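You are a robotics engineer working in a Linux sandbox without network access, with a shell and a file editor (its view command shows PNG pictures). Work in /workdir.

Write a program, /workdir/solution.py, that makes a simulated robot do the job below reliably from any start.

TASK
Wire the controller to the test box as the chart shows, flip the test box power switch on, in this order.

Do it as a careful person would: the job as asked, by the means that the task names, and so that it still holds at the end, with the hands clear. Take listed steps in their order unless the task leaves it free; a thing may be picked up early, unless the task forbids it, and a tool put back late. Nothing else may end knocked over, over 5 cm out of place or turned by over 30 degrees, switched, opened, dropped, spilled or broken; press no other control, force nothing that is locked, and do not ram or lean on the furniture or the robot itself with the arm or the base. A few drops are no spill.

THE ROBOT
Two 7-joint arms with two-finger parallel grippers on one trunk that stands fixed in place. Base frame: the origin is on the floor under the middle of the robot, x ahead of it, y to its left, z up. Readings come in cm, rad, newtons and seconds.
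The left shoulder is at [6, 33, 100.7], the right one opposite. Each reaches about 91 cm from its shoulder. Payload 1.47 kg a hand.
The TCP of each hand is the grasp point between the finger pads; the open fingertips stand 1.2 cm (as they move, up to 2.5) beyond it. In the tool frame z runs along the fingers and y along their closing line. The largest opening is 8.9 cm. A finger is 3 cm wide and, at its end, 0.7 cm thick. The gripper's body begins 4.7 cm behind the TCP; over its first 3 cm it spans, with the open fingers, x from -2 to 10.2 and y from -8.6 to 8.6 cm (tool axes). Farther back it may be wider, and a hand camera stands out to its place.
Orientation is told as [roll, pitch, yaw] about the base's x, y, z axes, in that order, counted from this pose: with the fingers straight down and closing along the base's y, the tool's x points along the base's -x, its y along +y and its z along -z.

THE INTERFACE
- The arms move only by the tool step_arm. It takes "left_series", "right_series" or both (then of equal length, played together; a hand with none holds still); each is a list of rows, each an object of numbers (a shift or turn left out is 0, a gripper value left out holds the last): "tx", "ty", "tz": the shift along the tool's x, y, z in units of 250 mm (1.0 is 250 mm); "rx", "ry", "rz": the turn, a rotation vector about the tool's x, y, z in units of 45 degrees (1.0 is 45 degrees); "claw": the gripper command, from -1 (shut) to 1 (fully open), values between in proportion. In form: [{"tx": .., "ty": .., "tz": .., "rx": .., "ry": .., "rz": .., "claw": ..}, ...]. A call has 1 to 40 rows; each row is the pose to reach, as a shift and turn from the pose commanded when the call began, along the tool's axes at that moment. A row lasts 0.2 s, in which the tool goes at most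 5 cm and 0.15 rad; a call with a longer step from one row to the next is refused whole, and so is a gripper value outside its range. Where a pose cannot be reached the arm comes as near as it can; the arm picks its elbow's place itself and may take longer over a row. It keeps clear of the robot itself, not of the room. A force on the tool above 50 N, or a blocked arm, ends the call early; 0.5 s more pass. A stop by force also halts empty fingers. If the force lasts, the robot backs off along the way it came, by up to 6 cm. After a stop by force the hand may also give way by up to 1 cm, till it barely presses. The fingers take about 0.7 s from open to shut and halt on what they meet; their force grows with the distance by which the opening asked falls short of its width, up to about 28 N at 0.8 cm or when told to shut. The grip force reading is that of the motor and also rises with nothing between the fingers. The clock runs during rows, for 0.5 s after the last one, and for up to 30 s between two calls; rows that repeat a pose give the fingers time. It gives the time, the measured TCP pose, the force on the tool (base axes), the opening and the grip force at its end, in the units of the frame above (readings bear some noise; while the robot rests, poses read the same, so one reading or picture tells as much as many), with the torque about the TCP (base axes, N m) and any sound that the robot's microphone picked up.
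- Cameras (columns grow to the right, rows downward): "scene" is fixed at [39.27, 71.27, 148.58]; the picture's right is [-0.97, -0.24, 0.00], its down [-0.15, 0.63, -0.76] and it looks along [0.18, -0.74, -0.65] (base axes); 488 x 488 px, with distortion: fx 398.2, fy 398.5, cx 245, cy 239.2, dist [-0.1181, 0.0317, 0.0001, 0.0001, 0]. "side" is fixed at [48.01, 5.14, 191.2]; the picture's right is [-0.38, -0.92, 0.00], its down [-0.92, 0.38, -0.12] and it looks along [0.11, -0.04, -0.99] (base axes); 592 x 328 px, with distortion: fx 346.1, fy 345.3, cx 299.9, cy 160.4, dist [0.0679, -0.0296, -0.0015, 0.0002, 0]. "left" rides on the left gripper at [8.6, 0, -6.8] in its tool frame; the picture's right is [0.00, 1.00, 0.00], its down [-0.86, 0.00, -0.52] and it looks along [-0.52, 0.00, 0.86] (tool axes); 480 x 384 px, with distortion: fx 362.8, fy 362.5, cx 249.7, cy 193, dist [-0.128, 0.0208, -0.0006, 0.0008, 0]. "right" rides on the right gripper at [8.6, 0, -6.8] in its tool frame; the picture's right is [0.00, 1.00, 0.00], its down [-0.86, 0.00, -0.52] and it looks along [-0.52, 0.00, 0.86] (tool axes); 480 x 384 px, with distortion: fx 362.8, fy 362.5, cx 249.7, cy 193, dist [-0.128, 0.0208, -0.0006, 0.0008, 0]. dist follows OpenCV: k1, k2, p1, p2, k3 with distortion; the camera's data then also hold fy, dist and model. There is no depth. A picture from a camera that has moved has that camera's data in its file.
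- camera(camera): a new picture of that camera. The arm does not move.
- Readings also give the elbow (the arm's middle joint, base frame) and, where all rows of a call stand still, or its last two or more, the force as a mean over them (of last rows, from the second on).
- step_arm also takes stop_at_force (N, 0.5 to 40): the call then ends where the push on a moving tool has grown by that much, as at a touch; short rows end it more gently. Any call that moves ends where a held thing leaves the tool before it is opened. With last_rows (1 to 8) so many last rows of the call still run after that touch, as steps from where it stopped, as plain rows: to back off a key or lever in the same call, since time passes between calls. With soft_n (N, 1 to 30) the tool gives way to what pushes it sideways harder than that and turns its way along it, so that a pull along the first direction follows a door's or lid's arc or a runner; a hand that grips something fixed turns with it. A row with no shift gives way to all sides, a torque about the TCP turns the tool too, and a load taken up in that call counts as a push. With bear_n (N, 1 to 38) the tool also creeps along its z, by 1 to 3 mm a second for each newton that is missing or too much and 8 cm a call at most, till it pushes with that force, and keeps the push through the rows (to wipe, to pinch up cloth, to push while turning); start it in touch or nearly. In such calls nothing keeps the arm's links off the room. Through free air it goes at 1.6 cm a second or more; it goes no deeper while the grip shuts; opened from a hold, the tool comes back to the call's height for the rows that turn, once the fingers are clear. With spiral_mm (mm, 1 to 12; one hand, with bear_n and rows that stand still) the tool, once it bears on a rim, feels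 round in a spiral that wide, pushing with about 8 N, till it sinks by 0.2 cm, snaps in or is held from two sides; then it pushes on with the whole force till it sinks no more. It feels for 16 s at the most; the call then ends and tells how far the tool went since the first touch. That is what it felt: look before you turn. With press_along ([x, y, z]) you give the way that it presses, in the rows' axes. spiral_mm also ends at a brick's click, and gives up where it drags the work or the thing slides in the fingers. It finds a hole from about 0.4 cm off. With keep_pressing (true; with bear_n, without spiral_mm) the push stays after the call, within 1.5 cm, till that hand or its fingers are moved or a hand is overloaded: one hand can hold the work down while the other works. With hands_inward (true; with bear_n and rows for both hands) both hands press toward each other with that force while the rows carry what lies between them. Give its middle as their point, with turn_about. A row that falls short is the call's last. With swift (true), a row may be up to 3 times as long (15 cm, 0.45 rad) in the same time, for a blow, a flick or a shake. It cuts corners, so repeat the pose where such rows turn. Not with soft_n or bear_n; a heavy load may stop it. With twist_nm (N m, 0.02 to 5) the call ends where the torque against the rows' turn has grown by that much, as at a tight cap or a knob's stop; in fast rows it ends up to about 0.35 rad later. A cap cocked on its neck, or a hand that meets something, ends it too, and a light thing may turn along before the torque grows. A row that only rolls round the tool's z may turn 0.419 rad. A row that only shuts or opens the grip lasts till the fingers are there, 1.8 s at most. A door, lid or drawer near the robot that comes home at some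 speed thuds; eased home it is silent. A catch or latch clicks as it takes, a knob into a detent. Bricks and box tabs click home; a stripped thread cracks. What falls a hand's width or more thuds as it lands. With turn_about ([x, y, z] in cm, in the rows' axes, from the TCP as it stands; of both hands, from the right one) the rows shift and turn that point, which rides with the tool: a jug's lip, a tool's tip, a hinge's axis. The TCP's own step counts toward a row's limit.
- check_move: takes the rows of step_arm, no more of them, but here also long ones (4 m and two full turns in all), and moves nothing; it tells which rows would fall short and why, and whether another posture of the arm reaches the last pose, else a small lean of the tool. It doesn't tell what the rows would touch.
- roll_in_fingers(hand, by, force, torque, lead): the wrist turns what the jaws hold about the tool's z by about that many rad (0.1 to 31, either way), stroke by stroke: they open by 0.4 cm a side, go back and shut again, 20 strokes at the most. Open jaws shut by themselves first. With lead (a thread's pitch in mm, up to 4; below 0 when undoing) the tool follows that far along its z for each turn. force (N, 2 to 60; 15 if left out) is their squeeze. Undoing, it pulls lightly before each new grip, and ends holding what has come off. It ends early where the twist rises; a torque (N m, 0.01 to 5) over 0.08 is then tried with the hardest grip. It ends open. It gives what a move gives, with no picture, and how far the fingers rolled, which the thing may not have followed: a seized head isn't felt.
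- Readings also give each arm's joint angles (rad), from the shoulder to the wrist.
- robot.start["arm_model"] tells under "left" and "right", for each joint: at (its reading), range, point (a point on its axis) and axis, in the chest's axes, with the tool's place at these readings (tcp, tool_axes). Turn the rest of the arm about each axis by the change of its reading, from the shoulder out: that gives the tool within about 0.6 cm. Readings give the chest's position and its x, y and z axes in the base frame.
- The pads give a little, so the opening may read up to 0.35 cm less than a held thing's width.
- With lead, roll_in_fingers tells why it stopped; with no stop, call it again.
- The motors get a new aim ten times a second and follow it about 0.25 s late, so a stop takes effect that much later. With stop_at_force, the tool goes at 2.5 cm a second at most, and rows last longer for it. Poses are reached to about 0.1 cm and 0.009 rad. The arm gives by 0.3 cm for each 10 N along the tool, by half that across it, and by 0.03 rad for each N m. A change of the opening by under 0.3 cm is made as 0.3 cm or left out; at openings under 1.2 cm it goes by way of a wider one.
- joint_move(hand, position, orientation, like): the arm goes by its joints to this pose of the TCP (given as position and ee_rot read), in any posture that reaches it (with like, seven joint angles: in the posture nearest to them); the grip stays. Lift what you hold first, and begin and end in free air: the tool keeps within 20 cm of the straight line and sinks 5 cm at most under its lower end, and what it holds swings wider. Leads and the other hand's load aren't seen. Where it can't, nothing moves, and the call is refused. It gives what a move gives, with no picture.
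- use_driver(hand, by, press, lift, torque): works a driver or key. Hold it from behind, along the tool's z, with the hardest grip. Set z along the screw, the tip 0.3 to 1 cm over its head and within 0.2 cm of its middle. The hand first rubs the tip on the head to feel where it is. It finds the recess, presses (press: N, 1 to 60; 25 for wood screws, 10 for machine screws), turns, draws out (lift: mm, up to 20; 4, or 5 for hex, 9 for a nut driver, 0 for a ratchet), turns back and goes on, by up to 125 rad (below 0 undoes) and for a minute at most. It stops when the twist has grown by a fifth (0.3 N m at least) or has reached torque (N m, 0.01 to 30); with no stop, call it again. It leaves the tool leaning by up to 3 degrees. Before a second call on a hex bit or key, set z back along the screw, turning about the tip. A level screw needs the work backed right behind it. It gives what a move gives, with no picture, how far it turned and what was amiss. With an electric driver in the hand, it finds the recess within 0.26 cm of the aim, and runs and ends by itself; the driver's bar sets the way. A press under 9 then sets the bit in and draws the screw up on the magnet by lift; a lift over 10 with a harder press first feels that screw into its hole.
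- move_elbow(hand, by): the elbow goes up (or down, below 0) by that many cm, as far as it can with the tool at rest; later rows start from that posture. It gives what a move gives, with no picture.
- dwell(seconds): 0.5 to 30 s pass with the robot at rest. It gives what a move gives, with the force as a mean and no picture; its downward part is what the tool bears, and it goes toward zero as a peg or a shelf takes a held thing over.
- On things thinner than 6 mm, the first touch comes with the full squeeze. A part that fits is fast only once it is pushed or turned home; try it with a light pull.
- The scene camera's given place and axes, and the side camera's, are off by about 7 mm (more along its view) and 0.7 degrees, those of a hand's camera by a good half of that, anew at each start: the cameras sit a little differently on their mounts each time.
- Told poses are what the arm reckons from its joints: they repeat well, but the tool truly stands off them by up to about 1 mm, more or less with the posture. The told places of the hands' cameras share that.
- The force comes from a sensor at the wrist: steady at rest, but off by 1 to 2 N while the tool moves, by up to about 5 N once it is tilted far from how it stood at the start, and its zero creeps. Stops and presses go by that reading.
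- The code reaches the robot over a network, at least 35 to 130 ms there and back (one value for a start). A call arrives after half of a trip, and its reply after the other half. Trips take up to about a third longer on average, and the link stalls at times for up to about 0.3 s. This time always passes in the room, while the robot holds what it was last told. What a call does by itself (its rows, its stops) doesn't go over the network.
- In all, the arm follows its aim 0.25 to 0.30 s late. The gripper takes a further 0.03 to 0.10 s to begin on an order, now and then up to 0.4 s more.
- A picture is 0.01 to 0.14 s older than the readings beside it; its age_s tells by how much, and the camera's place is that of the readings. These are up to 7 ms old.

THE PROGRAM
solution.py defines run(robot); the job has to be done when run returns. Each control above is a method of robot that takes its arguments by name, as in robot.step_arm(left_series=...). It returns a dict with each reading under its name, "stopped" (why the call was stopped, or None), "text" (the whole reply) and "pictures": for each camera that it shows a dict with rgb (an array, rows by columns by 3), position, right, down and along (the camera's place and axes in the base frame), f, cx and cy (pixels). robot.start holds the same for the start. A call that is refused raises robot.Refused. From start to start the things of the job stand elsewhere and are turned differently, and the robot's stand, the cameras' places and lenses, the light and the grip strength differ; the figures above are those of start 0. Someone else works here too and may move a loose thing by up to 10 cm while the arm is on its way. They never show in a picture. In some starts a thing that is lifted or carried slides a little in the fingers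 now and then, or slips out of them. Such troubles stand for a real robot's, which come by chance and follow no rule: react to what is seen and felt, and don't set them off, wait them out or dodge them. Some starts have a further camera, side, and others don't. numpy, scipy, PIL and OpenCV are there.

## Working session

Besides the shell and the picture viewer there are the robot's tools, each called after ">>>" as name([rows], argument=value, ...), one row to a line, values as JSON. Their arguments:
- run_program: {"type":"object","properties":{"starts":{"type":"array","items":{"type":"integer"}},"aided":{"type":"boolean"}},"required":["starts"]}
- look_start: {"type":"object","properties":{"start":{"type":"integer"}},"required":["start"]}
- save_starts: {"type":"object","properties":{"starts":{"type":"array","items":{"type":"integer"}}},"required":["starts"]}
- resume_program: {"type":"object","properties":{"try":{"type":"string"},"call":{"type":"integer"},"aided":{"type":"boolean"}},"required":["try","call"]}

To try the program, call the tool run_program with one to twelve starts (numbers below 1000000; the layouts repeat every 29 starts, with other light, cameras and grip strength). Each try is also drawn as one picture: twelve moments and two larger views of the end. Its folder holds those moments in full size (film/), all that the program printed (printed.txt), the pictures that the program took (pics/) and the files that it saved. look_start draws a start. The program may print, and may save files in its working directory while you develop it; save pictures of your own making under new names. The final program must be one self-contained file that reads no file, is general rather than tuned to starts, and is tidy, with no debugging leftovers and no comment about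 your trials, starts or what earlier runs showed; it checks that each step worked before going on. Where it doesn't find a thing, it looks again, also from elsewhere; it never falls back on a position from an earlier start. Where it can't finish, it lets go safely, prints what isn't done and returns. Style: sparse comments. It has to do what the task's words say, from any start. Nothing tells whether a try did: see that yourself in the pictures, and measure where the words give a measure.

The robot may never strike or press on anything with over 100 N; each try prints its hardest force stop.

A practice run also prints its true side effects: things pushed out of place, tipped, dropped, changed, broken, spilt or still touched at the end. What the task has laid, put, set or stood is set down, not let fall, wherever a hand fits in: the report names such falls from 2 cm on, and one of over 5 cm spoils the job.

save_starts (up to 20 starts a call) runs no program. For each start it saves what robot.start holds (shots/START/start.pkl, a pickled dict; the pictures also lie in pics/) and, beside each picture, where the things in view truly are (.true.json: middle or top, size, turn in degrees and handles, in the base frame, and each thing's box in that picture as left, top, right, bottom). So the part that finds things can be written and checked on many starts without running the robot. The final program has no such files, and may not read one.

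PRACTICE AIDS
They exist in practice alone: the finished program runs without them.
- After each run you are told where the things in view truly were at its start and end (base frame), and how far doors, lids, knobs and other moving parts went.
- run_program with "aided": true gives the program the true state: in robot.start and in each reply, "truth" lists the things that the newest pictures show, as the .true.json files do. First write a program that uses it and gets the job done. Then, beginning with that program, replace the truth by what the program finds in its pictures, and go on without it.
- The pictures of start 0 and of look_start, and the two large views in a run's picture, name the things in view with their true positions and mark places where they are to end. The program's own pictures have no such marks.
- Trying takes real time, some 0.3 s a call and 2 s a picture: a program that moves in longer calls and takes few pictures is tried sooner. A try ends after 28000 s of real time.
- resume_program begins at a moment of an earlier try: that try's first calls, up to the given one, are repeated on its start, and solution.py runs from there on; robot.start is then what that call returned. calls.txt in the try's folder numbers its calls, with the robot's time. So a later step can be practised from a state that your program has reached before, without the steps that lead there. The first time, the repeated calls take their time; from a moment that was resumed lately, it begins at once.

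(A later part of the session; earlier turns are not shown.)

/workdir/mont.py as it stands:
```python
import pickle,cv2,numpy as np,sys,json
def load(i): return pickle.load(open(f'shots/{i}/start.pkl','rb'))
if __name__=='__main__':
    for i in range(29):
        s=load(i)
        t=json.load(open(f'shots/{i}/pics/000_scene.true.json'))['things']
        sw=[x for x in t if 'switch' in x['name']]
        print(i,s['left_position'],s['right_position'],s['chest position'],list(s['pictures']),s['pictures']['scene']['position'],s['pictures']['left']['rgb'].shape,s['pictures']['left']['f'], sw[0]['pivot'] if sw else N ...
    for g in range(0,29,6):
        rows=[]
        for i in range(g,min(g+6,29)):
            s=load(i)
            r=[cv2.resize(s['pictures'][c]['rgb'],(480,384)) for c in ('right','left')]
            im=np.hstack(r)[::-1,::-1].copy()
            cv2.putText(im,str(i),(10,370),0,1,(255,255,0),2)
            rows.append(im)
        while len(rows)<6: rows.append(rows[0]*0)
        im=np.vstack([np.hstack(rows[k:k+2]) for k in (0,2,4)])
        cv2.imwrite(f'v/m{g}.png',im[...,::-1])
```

```bash
cd /workdir && cat src/p2_see.py; cat src/dev.py; cat build.py
```

```text
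def colour_maps(rgb):
    """How much each pixel looks like each material, judged against the bench's green."""
    smooth = cv2.GaussianBlur(rgb.astype(np.float32), (0, 0), 0.8)
    log = np.log(smooth + 8)
    warm, cool = log[..., 0] - log[..., 1], log[..., 2] - log[..., 1]
    bench = (warm < -0.15) & (warm + cool < -0.4) & (smooth[..., 1] > 45)
    log = log - np.median(log[bench] if bench.sum() > 500 else log.reshape(-1, 3), axis=0)
    warm, cool, light = log[..., 0] - log[..., 1], log[..., 2] - log[..., 1], log[..., 1]
    maps = {"red": ramp(warm + 0.5 * np.minimum(cool, 0), 0.6, 1.05) * ramp(cool, -0.45, -0.2),
            "yellow": ramp(-cool, 0.15, 0.55) * ramp(warm, 0.1, 0.35),
            "blue": ramp(cool - 0.45 * np.maximum(warm, 0), 0.2, 0.55),
            "green": ramp(-(warm + cool) / 2, 0.07, 0.24) * ramp(-warm, -0.05, 0.08),
            "brass": ramp(warm - cool, 0.3, 0.8) * ramp(warm, 0.1, 0.35) * ramp(-cool, -0.05, 0.2)}
    grey = ramp(warm + cool, 0.2, 0.42) * (1 - np.max([maps[c] for c in maps], axis=0))
    maps["black"] = grey * ramp(-light, 0.3, 0.62)
    maps["pale"] = ramp(warm + cool, 0.35, 0.5) * (grey - maps["black"])
    maps["bench"] = np.float32(bench) * (1 - np.max([maps[c] for c in maps], axis=0))
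    maps["whiteness"] = smooth.min(-1)
    return maps


class View:
    def __init__(self, picture, mount):
        axes = np.array([picture["right"], picture["down"], picture["along"]], float).T
        self.told = Frame(np.array(picture["position"], float), Rotation.from_matrix(axes).as_matrix())
        self.focal = np.array([picture["f"], picture.get("fy", picture["f"])])
        self.centre = np.array([picture["cx"], picture["cy"]])
        self.dist = np.array(picture.get("dist", np.zeros(5)), float)
        self.maps = colour_maps(picture["rgb"])
        self.seen = np.ones(picture["rgb"].shape[:2], np.float32)
        self.remount(mount)

    def remount(self, mount):
        """Correct the told place by a shift and a turn in the camera's own axes."""
        self.eye = Frame(self.told.outer(mount[:3]), self.told.axes @ Rotation.from_rotvec(mount[3:]).as_matrix())

    def project(self, points):
        local = self.eye.inner(points)
        x, y = (np.clip(local[..., i] / np.maximum(local[..., 2], 0.1), -1.1, 1.1) for i in (0, 1))
        k1, k2, p1, p2, k3 = self.dist
        r = x * x + y * y
        gain = 1 + r * (k1 + r * (k2 + r * k3))
        return np.stack([x * gain + 2 * p1 * x * y + p2 * (r + 2 * x * x),
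                         y * gain + 2 * p2 * x * y + p1 * (r + 2 * y * y)], -1) * self.focal + self.centre

    def on_level(self, pixels, height):
        flat = (np.reshape(pixels, (-1, 1, 2)) - self.centre) / self.focal
        flat = cv2.undistortPoints(flat, np.eye(3), self.dist).reshape(-1, 2)
        rays = np.c_[flat, np.ones(len(flat))] @ self.eye.axes.T
        return self.eye.origin + rays * (height - self.eye.origin[2]) / np.minimum(rays[:, 2:], -1e-3)

    def sample(self, image, points):
        pixels = self.project(points)
        image = self.maps[image] if isinstance(image, str) else image
        return ndimage.map_coordinates(image, [pixels[..., 1], pixels[..., 0]], order=1)

    def keep(self, mask):
        self.seen = self.seen * mask
        for name in COLOURS + ("brass", "pale", "bench"):
            self.maps[name] = self.maps[name] * mask

    def hide(self, points, margin=3):
        """Blank out whatever lies within the outline of these points."""
        hull = cv2.convexHull(np.round(self.project(points)).astype(np.int32))
        mask = cv2.fillConvexPoly(np.ones_like(self.seen), hull, 0)
        self.keep(cv2.polylines(mask, [hull], True, 0, 2 * margin + 1))

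    def keep_to_bench(self):
        patches = cv2.findNonZero(cv2.erode(np.uint8(self.maps["bench"] > 0.6), np.ones((5, 5), np.uint8)))
        if patches is not None:
            self.keep(cv2.fillConvexPoly(np.zeros_like(self.seen), cv2.convexHull(patches), 1))

    def others(self, colour):
        return np.max([self.maps[c] for c in COLOURS if c != colour], axis=0)


def ring_candidates(view, colour):
    labels, count = ndimage.label(view.maps[colour] > 0.5)
    found = []
    for index, window in enumerate(ndimage.find_objects(labels), 1):
        window = tuple(slice(max(s.start - 5, 0), s.stop + 5) for s in window)
        blob = ndimage.binary_fill_holes(labels[window] == index)
        rim = ndimage.binary_dilation(blob, iterations=4) & ~ndimage.binary_dilation(blob, iterations=2)
        if 20 < blob.sum() < 3000 and rim.any() and view.maps["pale"][window][rim].mean() > 0.45:
            row, column = ndimage.center_of_mass(blob)
            found.append((column + window[1].start, row + window[0].start))
    return np.reshape(found, (-1, 2))


def find_box(view, hand):
    """The best level row of rings in this box's colour order, or None."""
    rings = [ring_candidates(view, colour) for colour in SOCKET_ORDER[hand]]
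    eye, best = view.eye.origin, None
    for i, j in ((0, 4), (0, 3), (1, 4)):
        for pair in itertools.product(rings[i], rings[j]):
            a, b = view.on_level(np.array(pair), eye[2] - 1) - eye
            scale = (j - i) * SOCKET_PITCH / max(np.linalg.norm(a - b), 1e-6)
            box = Box(hand, eye + scale * (a + (b - a) * (2 - i) / (j - i)), heading(a - b) - 90)
            pixels = view.project([box.socket(colour) for colour in SOCKET_ORDER[hand]])
            slack = 0.13 * np.linalg.norm(pixels[1] - pixels[2])
            hits = sum(len(r) > 0 and np.linalg.norm(r - p, axis=1).min() < slack for r, p in zip(rings, pixels))
            near = np.linalg.norm(box.origin[:2])
            if hits >= 4 and near < 90 and box.inner(eye)[0] < 0 and (best is None or (-hits, near) < best[0]):
                best = (-hits, near), box


def measure_rings(view, box, search):
    """The pixel at the middle of each socket ring that is in full view."""
    step = 0.05
    offsets = np.arange(-28, 29) * step
    radius = np.hypot(*np.meshgrid(offsets, offsets))
    inside = ramp(0.14 - np.abs(radius - RING_RADIUS + 0.14), 0, 0.07)
    outside = ramp(0.14 - np.abs(radius - RING_RADIUS - 0.14), 0, 0.07)
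    inside, outside = (np.float32(k / k.sum()) for k in (inside, outside))
    span = np.arange(-28 - int(search / step), 29 + int(search / step)) * step
    patch = grid([0], span, span).reshape(len(span), len(span), 3) @ box.axes.T
    found = {}
    for colour in SOCKET_ORDER[box.hand]:
        points = box.socket(colour) + patch

        def response(image, kernel):
            return cv2.matchTemplate(view.sample(image, points), kernel, cv2.TM_CCORR)

        likeness = response(colour, inside) + response("pale", outside)
        contrast = response("whiteness", outside - inside) * (likeness > likeness.max() - 0.35)
        i, j = np.unravel_index(contrast.argmax(), contrast.shape)
        if not (0 < i < len(contrast) - 1 and 0 < j < len(contrast) - 1):
            continue
        if response(colour, inside)[i, j] < 0.45 or response(view.seen, outside)[i, j] < 0.999:
            continue
        fine = [0.5 * (a - c) / (a - 2 * b + c) for a, b, c in (contrast[i - 1:i + 2, j], contrast[i, j - 1:j + 2])]
        found[colour] = view.project(points[i + 28, j + 28] + box.axes[:, 1:] @ fine * step)
    return found


def adjust(sightings, box, mount):
    """Fit the box's place and the camera's mounting error to all rings seen so far."""
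    spread = np.array([0.35, 0.35, 0.45, 0.008, 0.008, 0.008])

    def residuals(x):
        trial, errors = Box(box.hand, x[6:9], x[9]), [x[:6] / spread]
        for view, rings in sightings:
            view.remount(x[:6])
            errors += [(view.project(trial.socket(c)) - pixel) / 0.7 for c, pixel in rings.items()]
        return np.concatenate(errors)

    fit = least_squares(residuals, np.r_[mount, box.origin, box.yaw], loss="soft_l1", f_scale=2.0,
                        x_scale=np.r_[spread, 1, 1, 1, 1])
    return Box(box.hand, fit.x[6:9], fit.x[9]), fit.x[:6]


class Outline:
    """Pairs of points just inside and just outside a plug's outline, as seen from a camera."""

    def __init__(self, flanks=True, front=True):
        arc = np.radians(np.linspace(-70, 70, 8) if flanks else np.linspace(-50, 50, 7))
        rows = [(-BODY_HALF + 0.04, BODY_RADIUS, np.pi - a, 0, 1.3) for a in arc if abs(a) > 0.5]
        for side in (-np.pi / 2, np.pi / 2):
            rows += [(s, TAIL_RADIUS, side, 0, 1.0) for s in (TAIL_END + 0.1, TAIL_END + 0.4)]
            if flanks:
                rows += [(s, BODY_RADIUS, side, 0, 1.0) for s in np.linspace(-1.3, 1.3 if front else 0, 8)]
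            if front:
                rows += [(PIN_TIP - s, PIN_RADIUS, side, 1, 1.0) for s in (0.2, 0.4, 0.6)]
        if front:
            rows += [(PIN_TIP - 0.15, PIN_RADIUS, a, 1, 2.0) for a in (-0.4, 0, 0.4)]
            rows += [(BODY_HALF - 0.08, BODY_RADIUS, a, 0, 1.3) for a in arc if abs(a) > 0.4]
        self.along, self.radius, self.angle, pin, weight = np.array(rows).T
        self.pin, self.weight = pin > 0, weight / weight.sum()

    def pairs(self, view, middle, axis, pixels):
        middle, axis = middle[..., None, :], axis[..., None, :]
        centres = middle + self.along[:, None] * axis
        sight = centres - view.eye.origin
        gap = pixels * np.linalg.norm(sight, axis=-1, keepdims=True) / view.focal[0]
        sight = unit(sight)
        across = unit(np.cross(axis, sight))
        ahead = np.cross(sight, across)
        oblique = np.abs(np.sum(axis * sight, -1, keepdims=True))
        sin, cos = np.sin(self.angle)[:, None], np.cos(self.angle)[:, None]
        edge = centres + self.radius[:, None] * (sin * across + cos * oblique * ahead)
        normal = unit(sin * (oblique + 0.05) * across + cos * ahead)
        return edge - normal * np.minimum(gap, 0.8 * self.radius[:, None]), edge + normal * gap

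    def contrast(self, view, colour, middle, axis, pixels=1.5):
        inner, outer = self.pairs(view, middle, axis, pixels)
        total = 0.0
        for name, part in ((colour, ~self.pin), ("brass", self.pin)):
            step = view.sample(name, inner[..., part, :]) - view.sample(name, outer[..., part, :])
            total = total + step @ self.weight[part]
        return total


LYING, HELD, SEATED = Outline(), Outline(flanks=False), Outline(front=False)


def polish(cost, start, steps):
    simplex = np.vstack([start, start + np.diag(steps)])
    return minimize(cost, start, method="Nelder-Mead",
                    options={"initial_simplex": simplex, "xatol": 5e-3, "fatol": 1e-4, "maxfev": 250}).x


def plug_likeness(view, colour, middle, axis):
    """A plug has a sharp outline, is wider than both its ends, and has a lead at one end only."""
    aside = np.cross(UP, axis)

    def strip(name, start, stop, half):
        spots = grid(np.linspace(start, stop, 3), np.linspace(-half, half, 9))
        points = middle[..., None, :] + spots[:, :1] * axis[..., None, :] + spots[:, 1:] * aside[..., None, :]
        return view.sample(name, points).reshape(*points.shape[:-2], 3, 9).mean(-2)

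    def width(start, stop):
        return 1.8 * strip(colour, start, stop, 0.8).mean(-1)

    body = np.minimum(width(-1.1, -0.3), width(0.3, 1.1))
    shoulders = body - np.maximum(width(2.2, 2.9), width(-2.4, -3.2))
    lead = strip(colour, -3.7, -4.5, 0.7).max(-1) - strip(colour, 3.8, 4.6, 0.7).max(-1)
    pin = strip("brass", 2.2, 2.8, 0.3).max(-1)
    shape = 0.6 * LYING.contrast(view, colour, middle, axis, 2.0) + 0.25 * ramp(body, 0.5, 1.2)
    return (shape + 0.12 * pin + 0.15 * lead) * (0.3 + 0.7 * ramp(shoulders, 0.05, 0.45))


def find_plugs(view, colour, bench, around, radius):
    """Plugs of one colour that lie on the bench near a point, the clearest first."""
    step, height = 0.12, bench + BODY_RADIUS
    span = np.arange(-radius, radius, step)
    points = grid(around[0] + span, around[1] + span, [height]).reshape(len(span), len(span), 3)
    thick = cv2.GaussianBlur(view.sample(colour, points), (0, 0), 0.42 / step)
    thick[thick < ndimage.maximum_filter(thick, int(2.5 / step))] = 0
    trials = grid(np.linspace(-1.2, 1.2, 9), [-0.15, 0.15], np.radians(np.arange(0, 360, 8)))
    axes = np.c_[np.cos(trials[:, 2]), np.sin(trials[:, 2]), np.zeros(len(trials))]
    shifts = trials[:, :1] * axes + trials[:, 1:2] * np.cross(UP, axes)

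    def placed(x):
        return np.array([x[0], x[1], height]), np.array([np.cos(x[2]), np.sin(x[2]), 0])

    plugs = []
    for _ in range(8):
        peak = np.unravel_index(thick.argmax(), thick.shape)
        if thick[peak] < 0.42:
            break
        thick[np.linalg.norm(points - points[peak], axis=-1) < 1.5] = 0
        scores = plug_likeness(view, colour, points[peak] + shifts, axes)
        if scores.max() < 0.3:
            continue
        x = np.r_[(points[peak] + shifts[scores.argmax()])[:2], trials[scores.argmax(), 2]]
        for pixels in (2.5, 1.3):
            x = polish(lambda x: -LYING.contrast(view, colour, *placed(x), pixels), x, [0.12, 0.12, 0.06])
        plugs.append(Plug(colour, *placed(x), float(plug_likeness(view, colour, *placed(x)))))
    kept = []
    for plug in sorted(plugs, key=lambda p: -p.score):
        if plug.score > 0.42 and all(np.linalg.norm(plug.middle - p.middle) > 3 for p in kept):
            kept.append(plug)
    return kept


def find_held(view, tool, expected):
    """Where a plug sits between the fingers, in tool axes; it can slide and tip only in their plane."""
    rest = np.r_[expected.middle[0], 0, expected.middle[2], expected.tipping(), 0]

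    def placed(x):
        return x[..., :3], np.stack([-np.cos(x[..., 3]), x[..., 4], np.sin(x[..., 3])], -1)

    def merit(x, pixels):
        middle, axis = placed(x)
        change = ((x - rest) / [0.2, 0.2, 0.1, 0.12, 0.02]) ** 2
        doubt = 0.02 * change[..., [1, 4]].sum(-1) + 0.08 * np.log1p(change[..., [0, 2, 3]].sum(-1))
        return HELD.contrast(view, expected.colour, tool.outer(middle), axis @ tool.axes.T, pixels) - doubt

    x = rest + grid(np.arange(-1.6, 1.61, 0.1), [-0.08, 0.08], [-0.5, -0.25, 0, 0.2], np.arange(-8, 9) * 0.05, [0])
    x = x[merit(x, 4.0).argmax()]
    for pixels in (3.0, 1.5):
        x = polish(lambda x: -merit(x, pixels), x, [0.08, 0.05, 0.08, 0.03, 0.01])
    return Plug(expected.colour, *placed(x), float(merit(x, 2.5)))


def find_seated(view, box, colour):
    """How clearly a plug shows in its socket, and how far it stands out of it."""
    trials = grid(np.arange(-0.3, 1.7, 0.1), [-0.15, -0.05, 0.05, 0.15], [-0.06, 0, 0.06])
    axes = unit(box.inward + trials[:, 2:] * box.axes[:, 1])
    middles = box.socket(colour) + trials[:, 1:2] * box.axes[:, 1] - (BODY_HALF + trials[:, :1]) * axes
    scores = SEATED.contrast(view, colour, middles, axes, 2.5)
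    return float(scores.max()), float(trials[scores.argmax(), 0])


def find_pointer(view, box):
    """The heading of the knob's white stripe in the box's frame, or None."""
    trials = grid(np.arange(-90, 91, 2), np.arange(-0.3, 0.31, 0.06))
    along = np.array([direction(yaw) for yaw in trials[:, 0]])[:, None]
    across = np.cross(UP, along)
    stripe = KNOB_TOP + along * np.linspace(0.4, 1.3, 7)[:, None] + across * trials[:, 1, None, None]
    left, middle, right = (view.sample("red", box.outer(stripe + a * across)) for a in (-0.27, 0, 0.27))
    scores = (np.minimum(left, right) - middle).mean(-1)
    return float(trials[scores > scores.max() - 0.03, 0].mean()) if scores.max() > 0.35 else None


import pickle
np.set_printoptions(precision=2, suppress=True, linewidth=200)
LOG = open("log.txt", "w")
DEV = {"n": 0, "truth": None, "pv": None, "t": 0}
def log(*a): print(*a, file=LOG, flush=True)
def log_call(arm, reply, options):
    DEV["t"] = reply["t"]
    extra = [l[:110] for l in reply["text"].split("\n") if not l.startswith(("left_", "right_", "chest", "t:", "stops", "left joints", "right joints", "the left tool", "the right tool"))]
    log("     ", arm.hand[0], reply["t"], arm.tool.origin, arm.tool.angles.round(1), reply[arm.hand + "_contact_force"], arm.opening, *extra)
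def log_picture(arm, reply):
    import inspect
    DEV["n"] += 1
    names = [f.function for f in inspect.stack()[2:6] if not f.function.startswith("look")]
    p = dict(reply["pictures"][arm.hand]); p["state"] = {k: v for k, v in reply.items() if k not in ("pictures", "arm_model")}; p["mount"] = arm.mount; p["tool"] = (arm.tool.origin, arm.tool.angles); p["opening"] = arm.opening; p["held"] = arm.held and (arm.held.colour, arm.held.middle, arm.held.axis)
    pickle.dump(p, open(f"x_{DEV['n']:03d}_{arm.hand}_{names[0]}.pkl", "wb"))
    log("   pic", DEV["n"], names[0])
    DEV["truth"] = reply.get("truth")
    for t in DEV["truth"] or []:
        if "pivot" in t: DEV["pv"] = np.array(t["pivot"])
def true_plug(colour, near):
    c = [t for t in DEV["truth"] or [] if t["name"] == colour + " plug"]
    return min(c, key=lambda t: np.linalg.norm(near - t["centre"])) if c else None
def log_box(arm, box, sightings):
    err = DEV["pv"] is not None and box.origin - (DEV["pv"] + [-5.5, 26 if arm.hand == "left" else -4, -4.5])
    res = [np.round(np.abs([v.project(box.socket(c)) - p for c, p in r.items()]).max(), 1) if r else None for v, r in sightings]
    log("BOX", arm.hand, box.origin, round(box.yaw, 2), "err", err, "mount", arm.mount[:3], np.degrees(arm.mount[3:]), [len(r) for _, r in sightings], *res)
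def log_plugs(tag, arm, plugs):
    for p in plugs:
        t = true_plug(p.colour, p.middle)
        log("  PLUG", tag, arm.hand, p.colour, p.middle[:2], round(heading(p.axis)), round(p.score, 2), "err", t and p.at(0.35) - t["centre"], t and (t["yaw"], t["tilt"]))
def log_held(arm, seen):
    t = true_plug(seen.colour, arm.tool.origin)
    tip = lambda p: (p.at(PIN_TIP), round(np.degrees(np.arctan2(p.axis[2], -p.axis[0])), 1))
    log("  HELD", seen.colour, round(seen.score, 2), "was", *tip(arm.held), "seen", *tip(seen), "err", t and arm.tool.outer(seen.at(0.35)) - t["centre"],
        "tilt", round(np.degrees(np.arcsin((arm.tool.axes @ seen.axis)[2])), 1), t and t["tilt"])
def log_aim(arm, box):
    t = true_plug(arm.held.colour, arm.tool.origin)
    log("  AIM tip", box.inner(arm.tool.outer(arm.held.at(PIN_TIP))) - box.inner(box.socket(arm.held.colour)), "true centre",
        t and DEV["pv"] is not None and t["centre"] - Box(arm.hand, DEV["pv"] + [-5.5, 26 if arm.hand == "left" else -4, -4.5], 0).socket(arm.held.colour), t and (t["yaw"], t["tilt"]))

_run = run
def run(robot):
    import traceback
    try: _run(robot)
    except Exception: log(traceback.format_exc()); print("CRASH", traceback.format_exc().splitlines()[-1])
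import sys,re
s=''.join(open(f'src/{f}.py').read() for f in('p1_head','p2_see','p3_arm','p4_job'))
if sys.argv[1]=='dev':
    s=s.replace('#> ','')+open('src/dev.py').read()+''.join(open(f).read() for f in sys.argv[2:])
else: s=re.sub(r'(?m)^ *#> .*\n','',s)
open('solution.py','w').write(s)
```

```bash
cd /workdir && ls runs | tail -20; cat kin.py; cat resume.py; grep -n "SHORT\|out of reach\|== " runs/014_start37/log.txt | head -100
```

```text
012_start10
012_start11
012_start12
012_start19
012_start25
012_start26
012_start6
013_start25
014_start31
014_start32
014_start33
014_start34
014_start36
014_start37
014_start38
014_start39
014_start42
014_start43
014_start45
014_start54
from mont import *
from lib0 import ori,Rot
from scipy.optimize import least_squares
M=load(0)['arm_model']
def fk(h,q):
    m=M[h];p=np.array(m['tcp']);R=np.array(m['tool_axes']).T
    for i in range(6,-1,-1):
        Q=Rot.from_rotvec(np.array(m['axis'][i])*(q[i]-m['at'][i])).as_matrix()
        p=Q@(p-m['point'][i])+m['point'][i];R=Q@R
    return p+[0,0,100.7],R
def ik(h,p,R,q0=None):
    m=M[h];q0=np.array(m['at']) if q0 is None else q0
    rg=np.array(m['range'])
    def f(q):
        a,B=fk(h,q);return np.r_[a-p,30*Rot.from_matrix(B@R.T).as_rotvec(),0.02*(q-q0)]
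    r=least_squares(f,np.clip(q0,rg[:,0]+1e-3,rg[:,1]-1e-3),bounds=(rg[:,0],rg[:,1]))
    return r.x,np.linalg.norm(r.fun[:6])
if __name__=='__main__':
    np.set_printoptions(precision=2,suppress=True)
    for y in (3.4,-.8,-5):
      for lean in (0,5,10):
        for h in ('left','right'):
            q,e=ik(h,np.array([69.3,y,80.6]),ori(0,lean));print(y,lean,h,q,round(e,2))
    for pv in ((76.5,-1),(76.5,-6),(71.5,-11)):
      az=np.arctan2(pv[1]+33,pv[0]-6)
      for t in (0,10,15,20):
        T=Rot.from_rotvec(np.radians(t)*np.array([np.sin(az),-np.cos(az),0])).as_matrix()
        print(pv,t,[(yaw,round(ik('right',np.array([*pv,86.3]),T@ori(yaw))[1],1)) for yaw in (45,30,20,10,-45)],ik('right',np.array([*pv,86.3]),T@ori(0))[0])

def _locate(self):
    import re
    for line in open_log.split("\n"):
        if line.startswith("BOX"):
            h = line.split()[1]; n = [float(x) for x in re.findall(r"-?\d+\.?\d*", line)]
            self.boxes[h] = Box(h, n[:3], n[3]); self.arms[h].mount = np.r_[n[7:10], np.radians(n[10:13])]
    for arm in self.arms.values(): self.inspect(arm)
Job.locate_boxes = _locate
45:== chosen left green ['red', 'green']
55:   SHORT [0.06 0.02 0.74] [-0.1   0.01  0.11] stopped in row 10 (left hand): the force on the tool changed by as much as was asked; the commanded 
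64:== result left green shift-pinch False
74:== chosen right green ['black', 'green']
90:== result right green shift-plug False
99:== chosen left red ['red']
107:   SHORT [0.07 0.02 0.06] [ 0.12 -0.11  0.11] stopped in row 6 (left hand): the force on the tool changed by as much as was asked; the commanded p
119:== result left red plug True
129:== chosen right black ['black']
139:   SHORT [-0.03 -0.01  0.43] [-0.23  0.13  0.11] stopped in row 13 (right hand): the force on the tool changed by as much as was asked; the commanded
148:== result right black shift-pinch False
156:== chosen left blue []
164:   SHORT [0.03 0.02 0.1 ] [-0.12 -0.11  0.  ] stopped in row 6 (left hand): the force on the tool changed by as much as was asked; the commanded p
176:== result left blue plug True
185:== chosen right yellow []
204:== result right yellow plug True
211:== chosen left yellow []
230:== result left yellow plug True
238:== chosen right blue []
257:== result right blue plug True
263:== chosen left black []
271:   SHORT [0.05 0.09 0.1 ] [0.03 0.01 0.  ] stopped in row 6 (left hand): the force on the tool changed by as much as was asked; the commanded p
283:== result left black plug True
291:== chosen right red ['red']
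301:   SHORT [0.   0.02 0.43] [0.11 0.01 0.11] stopped in row 12 (right hand): the force on the tool changed by as much as was asked; the commanded
310:== result right red shift-pinch False
315:== chosen left green []
323:   SHORT [ 0.02 -0.    0.12] [-0.08  0.12 -0.06] stopped in row 7 (left hand): the force on the tool changed by as much as was asked; the commanded p
335:== result left green plug True
342:== chosen right green []
361:== result right green plug True
368:== chosen right red []
387:== result right red plug True
393:== chosen right black []
409:      r 527.4 [ 62.03 -28.27  80.57] [-0.2  5.5 -0.3] [0.3, 0.3, -0.6] 1.27 right hand out of reach, approached as far as the arm can: row 2, 3 (row 2: joint 3, 7 at its end (1 is at the
419:      r 548.2 [ 61.39 -28.41  80.62] [-0.6  5.7 -0.7] [0.4, 0.1, -0.5] 1.27 right hand out of reach, approached as far as the arm can: row 1, 2, 3 (row 1: joint 3, 7 at its end (1 is at 
426:      r 554.8 [ 58.04 -28.3   81.76] [-0.2  5.5 -0.3] [0.7, 0.2, -0.6] 1.27 right hand out of reach, approached as far as the arm can: row 3 (row 3: joint 3, 7 at its end (1 is at the sh
427:   SHORT [-3.33  0.2   1.14] [-0.08  0.61 -0.29] None
430:      r 574.3 [ 62.06 -28.19  81.84] [-0.2  4.4 -0.5] [-10.0, 0.5, 1.2] 1.27 right hand out of reach, approached as far as the arm can: row 3 (row 3: joint 3, 7 at its end (1 is at the sh
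440:== result right black plug False
446:== chosen right black []
462:      r 624.8 [ 61.48 -28.34  80.64] [-0.3  5.5 -0.4] [0.5, 0.4, -0.5] 1.4 right hand out of reach, approached as far as the arm can: row 1, 2, 3 (row 1: joint 3, 7 at its end (1 is at 
472:      r 644.8 [ 61.59 -28.26  80.58] [-0.7  3.4 -0.6] [0.6, 0.4, -0.6] 1.4 right hand out of reach, approached as far as the arm can: row 1, 2, 3 (row 1: joint 3, 7 at its end (1 is at 
476:      r 648.5 [ 57.56 -28.24  81.66] [-0.3  3.3 -0.1] [0.7, 0.3, -0.8] 1.4 right hand out of reach, approached as far as the arm can: row 2 (row 2: joint 3, 7 at its end (1 is at the sh
477:   SHORT [ 0.47  0.22 -0.95] [-0.2  -0.17 -0.11] None
484:== result right black plug False
490:== chosen right black []
506:      r 694.4 [ 61.48 -28.3   80.55] [-0.1  4.5 -0.4] [0.6, 0.6, -0.5] 1.36 right hand out of reach, approached as far as the arm can: row 1, 2, 3 (row 1: joint 3, 7 at its end (1 is at 
516:      r 715.1 [ 61.48 -28.33  80.58] [-0.6  3.5 -0.4] [0.6, 0.5, -0.7] 1.36 right hand out of reach, approached as far as the arm can: row 1, 2, 3 (row 1: joint 3, 7 at its end (1 is at 
523:      r 721.4 [ 57.8  -28.22  82.05] [-0.1  3.5 -0.4] [0.6, 0.5, -0.8] 1.36 right hand out of reach, approached as far as the arm can: row 2 (row 2: joint 3, 7 at its end (1 is at the sh
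524:   SHORT [-3.64  0.23  1.46] [-0.02 -0.33 -0.4 ] None
527:      r 741.3 [ 62.16 -28.14  81.97] [-0.1  2.6 -1.7] [-7.8, 0.0, -0.5] 1.36 right hand out of reach, approached as far as the arm can: row 3 (row 3: joint 3, 7 at its end (1 is at the sh
537:== result right black plug False
543:== chosen right black []
559:      r 790.3 [ 61.52 -28.32  80.62] [-0.4  3.  -0.5] [0.5, 0.3, -0.8] 1.27 right hand out of reach, approached as far as the arm can: row 1, 2, 3 (row 1: joint 3, 7 at its end (1 is at 
569:      r 811.0 [ 61.36 -28.32  80.64] [-0.4  5.9 -0.5] [0.3, 0.5, -0.7] 1.27 right hand out of reach, approached as far as the arm can: row 1, 2, 3 (row 1: joint 3, 7 at its end (1 is at 
576:      r 817.1 [ 56.81 -28.28  82.57] [0.  5.8 0. ] [0.5, 0.3, -0.8] 1.27 right hand out of reach, approached as far as the arm can: row 1 (row 1: joint 3, 7 at its end (1 is at the sh
577:   SHORT [-4.54  0.18  1.96] [0.09 0.31 0.  ] None
580:      r 837.5 [ 62.06 -28.24  82.41] [-0.3  5.2 -0.8] [-10.1, -1.4, 1.5] 1.27 right hand out of reach, approached as far as the arm can: row 3 (row 3: joint 3, 7 at its end (1 is at the sh
590:== result right black plug False
596:== chosen right black []
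612:== result right black shift-drag False
621:== chosen right black []
643:      r 910.4 [ 61.49 -28.37  80.56] [-0.3  5.6 -0.4] [0.7, 0.7, -1.3] 1.27 right hand out of reach, approached as far as the arm can: row 1, 2, 3 (row 1: joint 3, 7 at its end (1 is at 
650:      r 918.5 [ 60.15 -28.28  80.78] [-0.2  4.2 -0.7] [0.9, 0.7, -1.3] 1.27 right hand out of reach, approached as far as the arm can: row 6 (row 6: joint 3, 7 at its end (1 is at the sh
651:   SHORT [-1.42  0.2   0.17] [-0.08  0.32 -0.69] None
654:      r 923.5 [ 63.82 -28.39  80.58] [-0.6  1.7 -1.2] [-3.9, -0.1, 2.3] 1.27 right hand out of reach, approached as far as the arm can: row 3 (row 3: joint 3, 7 at its end (1 is at the sh heard: snap stopped in row 3 (right hand): it sank and bears again, or is held from two sides; the commanded pose is now t
657:== result right black plug True
677:   SHORT [ 0.   -0.02  0.02] [ 1.51 -0.11 -0.11] stopped in row 34 (right hand): the torque grew by the amount asked; the commanded pose is now the m
```

```bash
cd /workdir && python3 - <<'E'
import pickle,numpy as np
s=pickle.load(open('shots/0/start.pkl','rb'))
for h in ('left','right'):
    m=s['arm_model'][h]
    print(h, type(m))
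    print(m)
print([k for k in s])
E
head -c 1500 runs/014_start37/calls.txt
```

```text
left <class 'dict'>
{'at': [0.7552, -0.24853, -0.10036, 1.82352, -0.02653, 1.56643, -2.48221], 'range': [[-3.05433, 3.05433], [-2.02458, 2.05949], [-3.05433, 3.05433], [-0.05236, 3.15905], [-3.05433, 3.05433], [-1.65806, 3.10669], [-3.05433, 3.05433]], 'point': [[6.0, 33.0, 0.0], [6.0, 33.0, 0.0], [0.75, 37.94, 28.4], [4.8, 34.85, 29.68], [32.04, 14.03, 37.25], [32.04, 14.03, 37.25], [38.06, 9.4, 27.54]], 'axis': [[0.0, 0.0, -1.0], [0.6855, 0.7281, 0.0], [0.1791, -0.1686, -0.9693], [0.6114, 0.7909, -0.0246], [-0.7911, 0.6117, 0.0054], [0.6117, 0.7911, 0.0019], [-0.0003, -0.0022, 1.0]], 'slides': [False, False, False, False, False, False, False], 'tcp': [38.06, 9.43, 12.56], 'tool_axes': [[-1.0, -0.0011, -0.0003], [-0.0011, 1.0, 0.0022], [0.0003, 0.0022, -1.0]]}
right <class 'dict'>
{'at': [1.2048, -0.52534, -0.48014, 1.96856, -0.23405, 1.64602, -2.37784], 'range': [[-3.05433, 3.05433], [-2.02458, 2.05949], [-3.05433, 3.05433], [-0.05236, 3.15905], [-3.05433, 3.05433], [-1.65806, 3.10669], [-3.05433, 3.05433]], 'point': [[6.0, -33.0, 0.0], [6.0, -33.0, 0.0], [0.74, -46.72, 25.35], [4.45, -43.83, 27.68], [29.95, -21.9, 37.77], [29.95, -21.9, 37.77], [35.44, -16.64, 28.07]], 'axis': [[0.0, 0.0, 1.0], [-0.9338, 0.3579, 0.0], [-0.1795, -0.4683, 0.8652], [-0.6852, 0.6906, 0.2316], [0.7203, 0.6896, 0.075], [-0.6915, 0.7223, 0.0003], [-0.0003, 0.0001, -1.0]], 'slides': [False, False, False, False, False, False, False], 'tcp': [35.44, -16.64, 13.09], 'tool_axes': [[-1.0, 0.0002, 0.0003], [0.0002, 1.0, 0.0001], [-0.0003, 0.0001, -1.0]]}
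['stopped', 'text', 't', 'left_position', 'left_ee_rot', 'left_contact_force', 'left_moment', 'left_opening', 'left_grip_force', 'left_joint angles', 'left_elbow', 'right_position', 'right_ee_rot', 'right_contact_force', 'right_moment', 'right_opening', 'right_grip_force', 'right_joint angles', 'right_elbow', 'chest position', 'chest axes', 'pictures', 'arm_model']
1 3.1 s step_arm
2 6.5 s step_arm
3 9.7 s step_arm
4 9.8 s camera
5 12.3 s step_arm
6 12.4 s camera
7 15.1 s step_arm
8 15.2 s camera
9 18.1 s step_arm
10 18.2 s camera
11 20.5 s step_arm
12 20.5 s camera
13 22.8 s step_arm
14 22.9 s camera
15 24.4 s step_arm
16 24.5 s camera
17 26.2 s step_arm
18 29.4 s step_arm
19 32.8 s step_arm
20 32.9 s camera
21 35.4 s step_arm
22 35.5 s camera
23 39.9 s step_arm
24 40.0 s camera
25 42.9 s step_arm
26 43.0 s camera
27 45.3 s step_arm
28 45.4 s camera
29 47.7 s step_arm
30 47.8 s camera
31 49.2 s step_arm
32 49.3 s camera
33 51.0 s step_arm
34 53.8 s step_arm
35 57.0 s step_arm
36 57.1 s camera
37 57.7 s check_move
38 57.8 s check_move
39 62.6 s step_arm
40 62.7 s camera
41 62.9 s check_move
42 64.0 s step_arm
43 66.3 s step_arm
44 69.0 s step_arm
45 70.0 s step_arm
46 70.0 s camera
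47 76.3 s step_arm
48 78.5 s step_arm
49 78.6 s camera
50 79.8 s step_arm
51 81.8 s step_arm
52 86.0 s step_arm
53 89.2 s step_arm
54 89.3 s camera
55 90.0 s check_move
56 92.4 s step_arm
57 92.5 s camera
58 93.8 s step_arm
59 96.2 s step_arm
60 98.2 s step_arm
61 99.2 s step_arm
62 99.2 s camera
63 104.0 s step_arm
64 106.2 s step_arm
65 106.3 s camera
66 107.3 s step_arm
67 109.3 s step_arm
68 111.3 s step_arm
69 112.3 s step_arm
70 112.4 s camera
71 115.1 s step_arm
72 115.2 s camera
73 116.2 s step_arm
74 118.7 s step_arm
75 120.6 s step_arm
76 121.6 s step_arm
77 121.7 s camera
78 127.9 s step_arm
79 128.0 s camera
80 130.9 s step_arm
81 131.0 s camera
8
```

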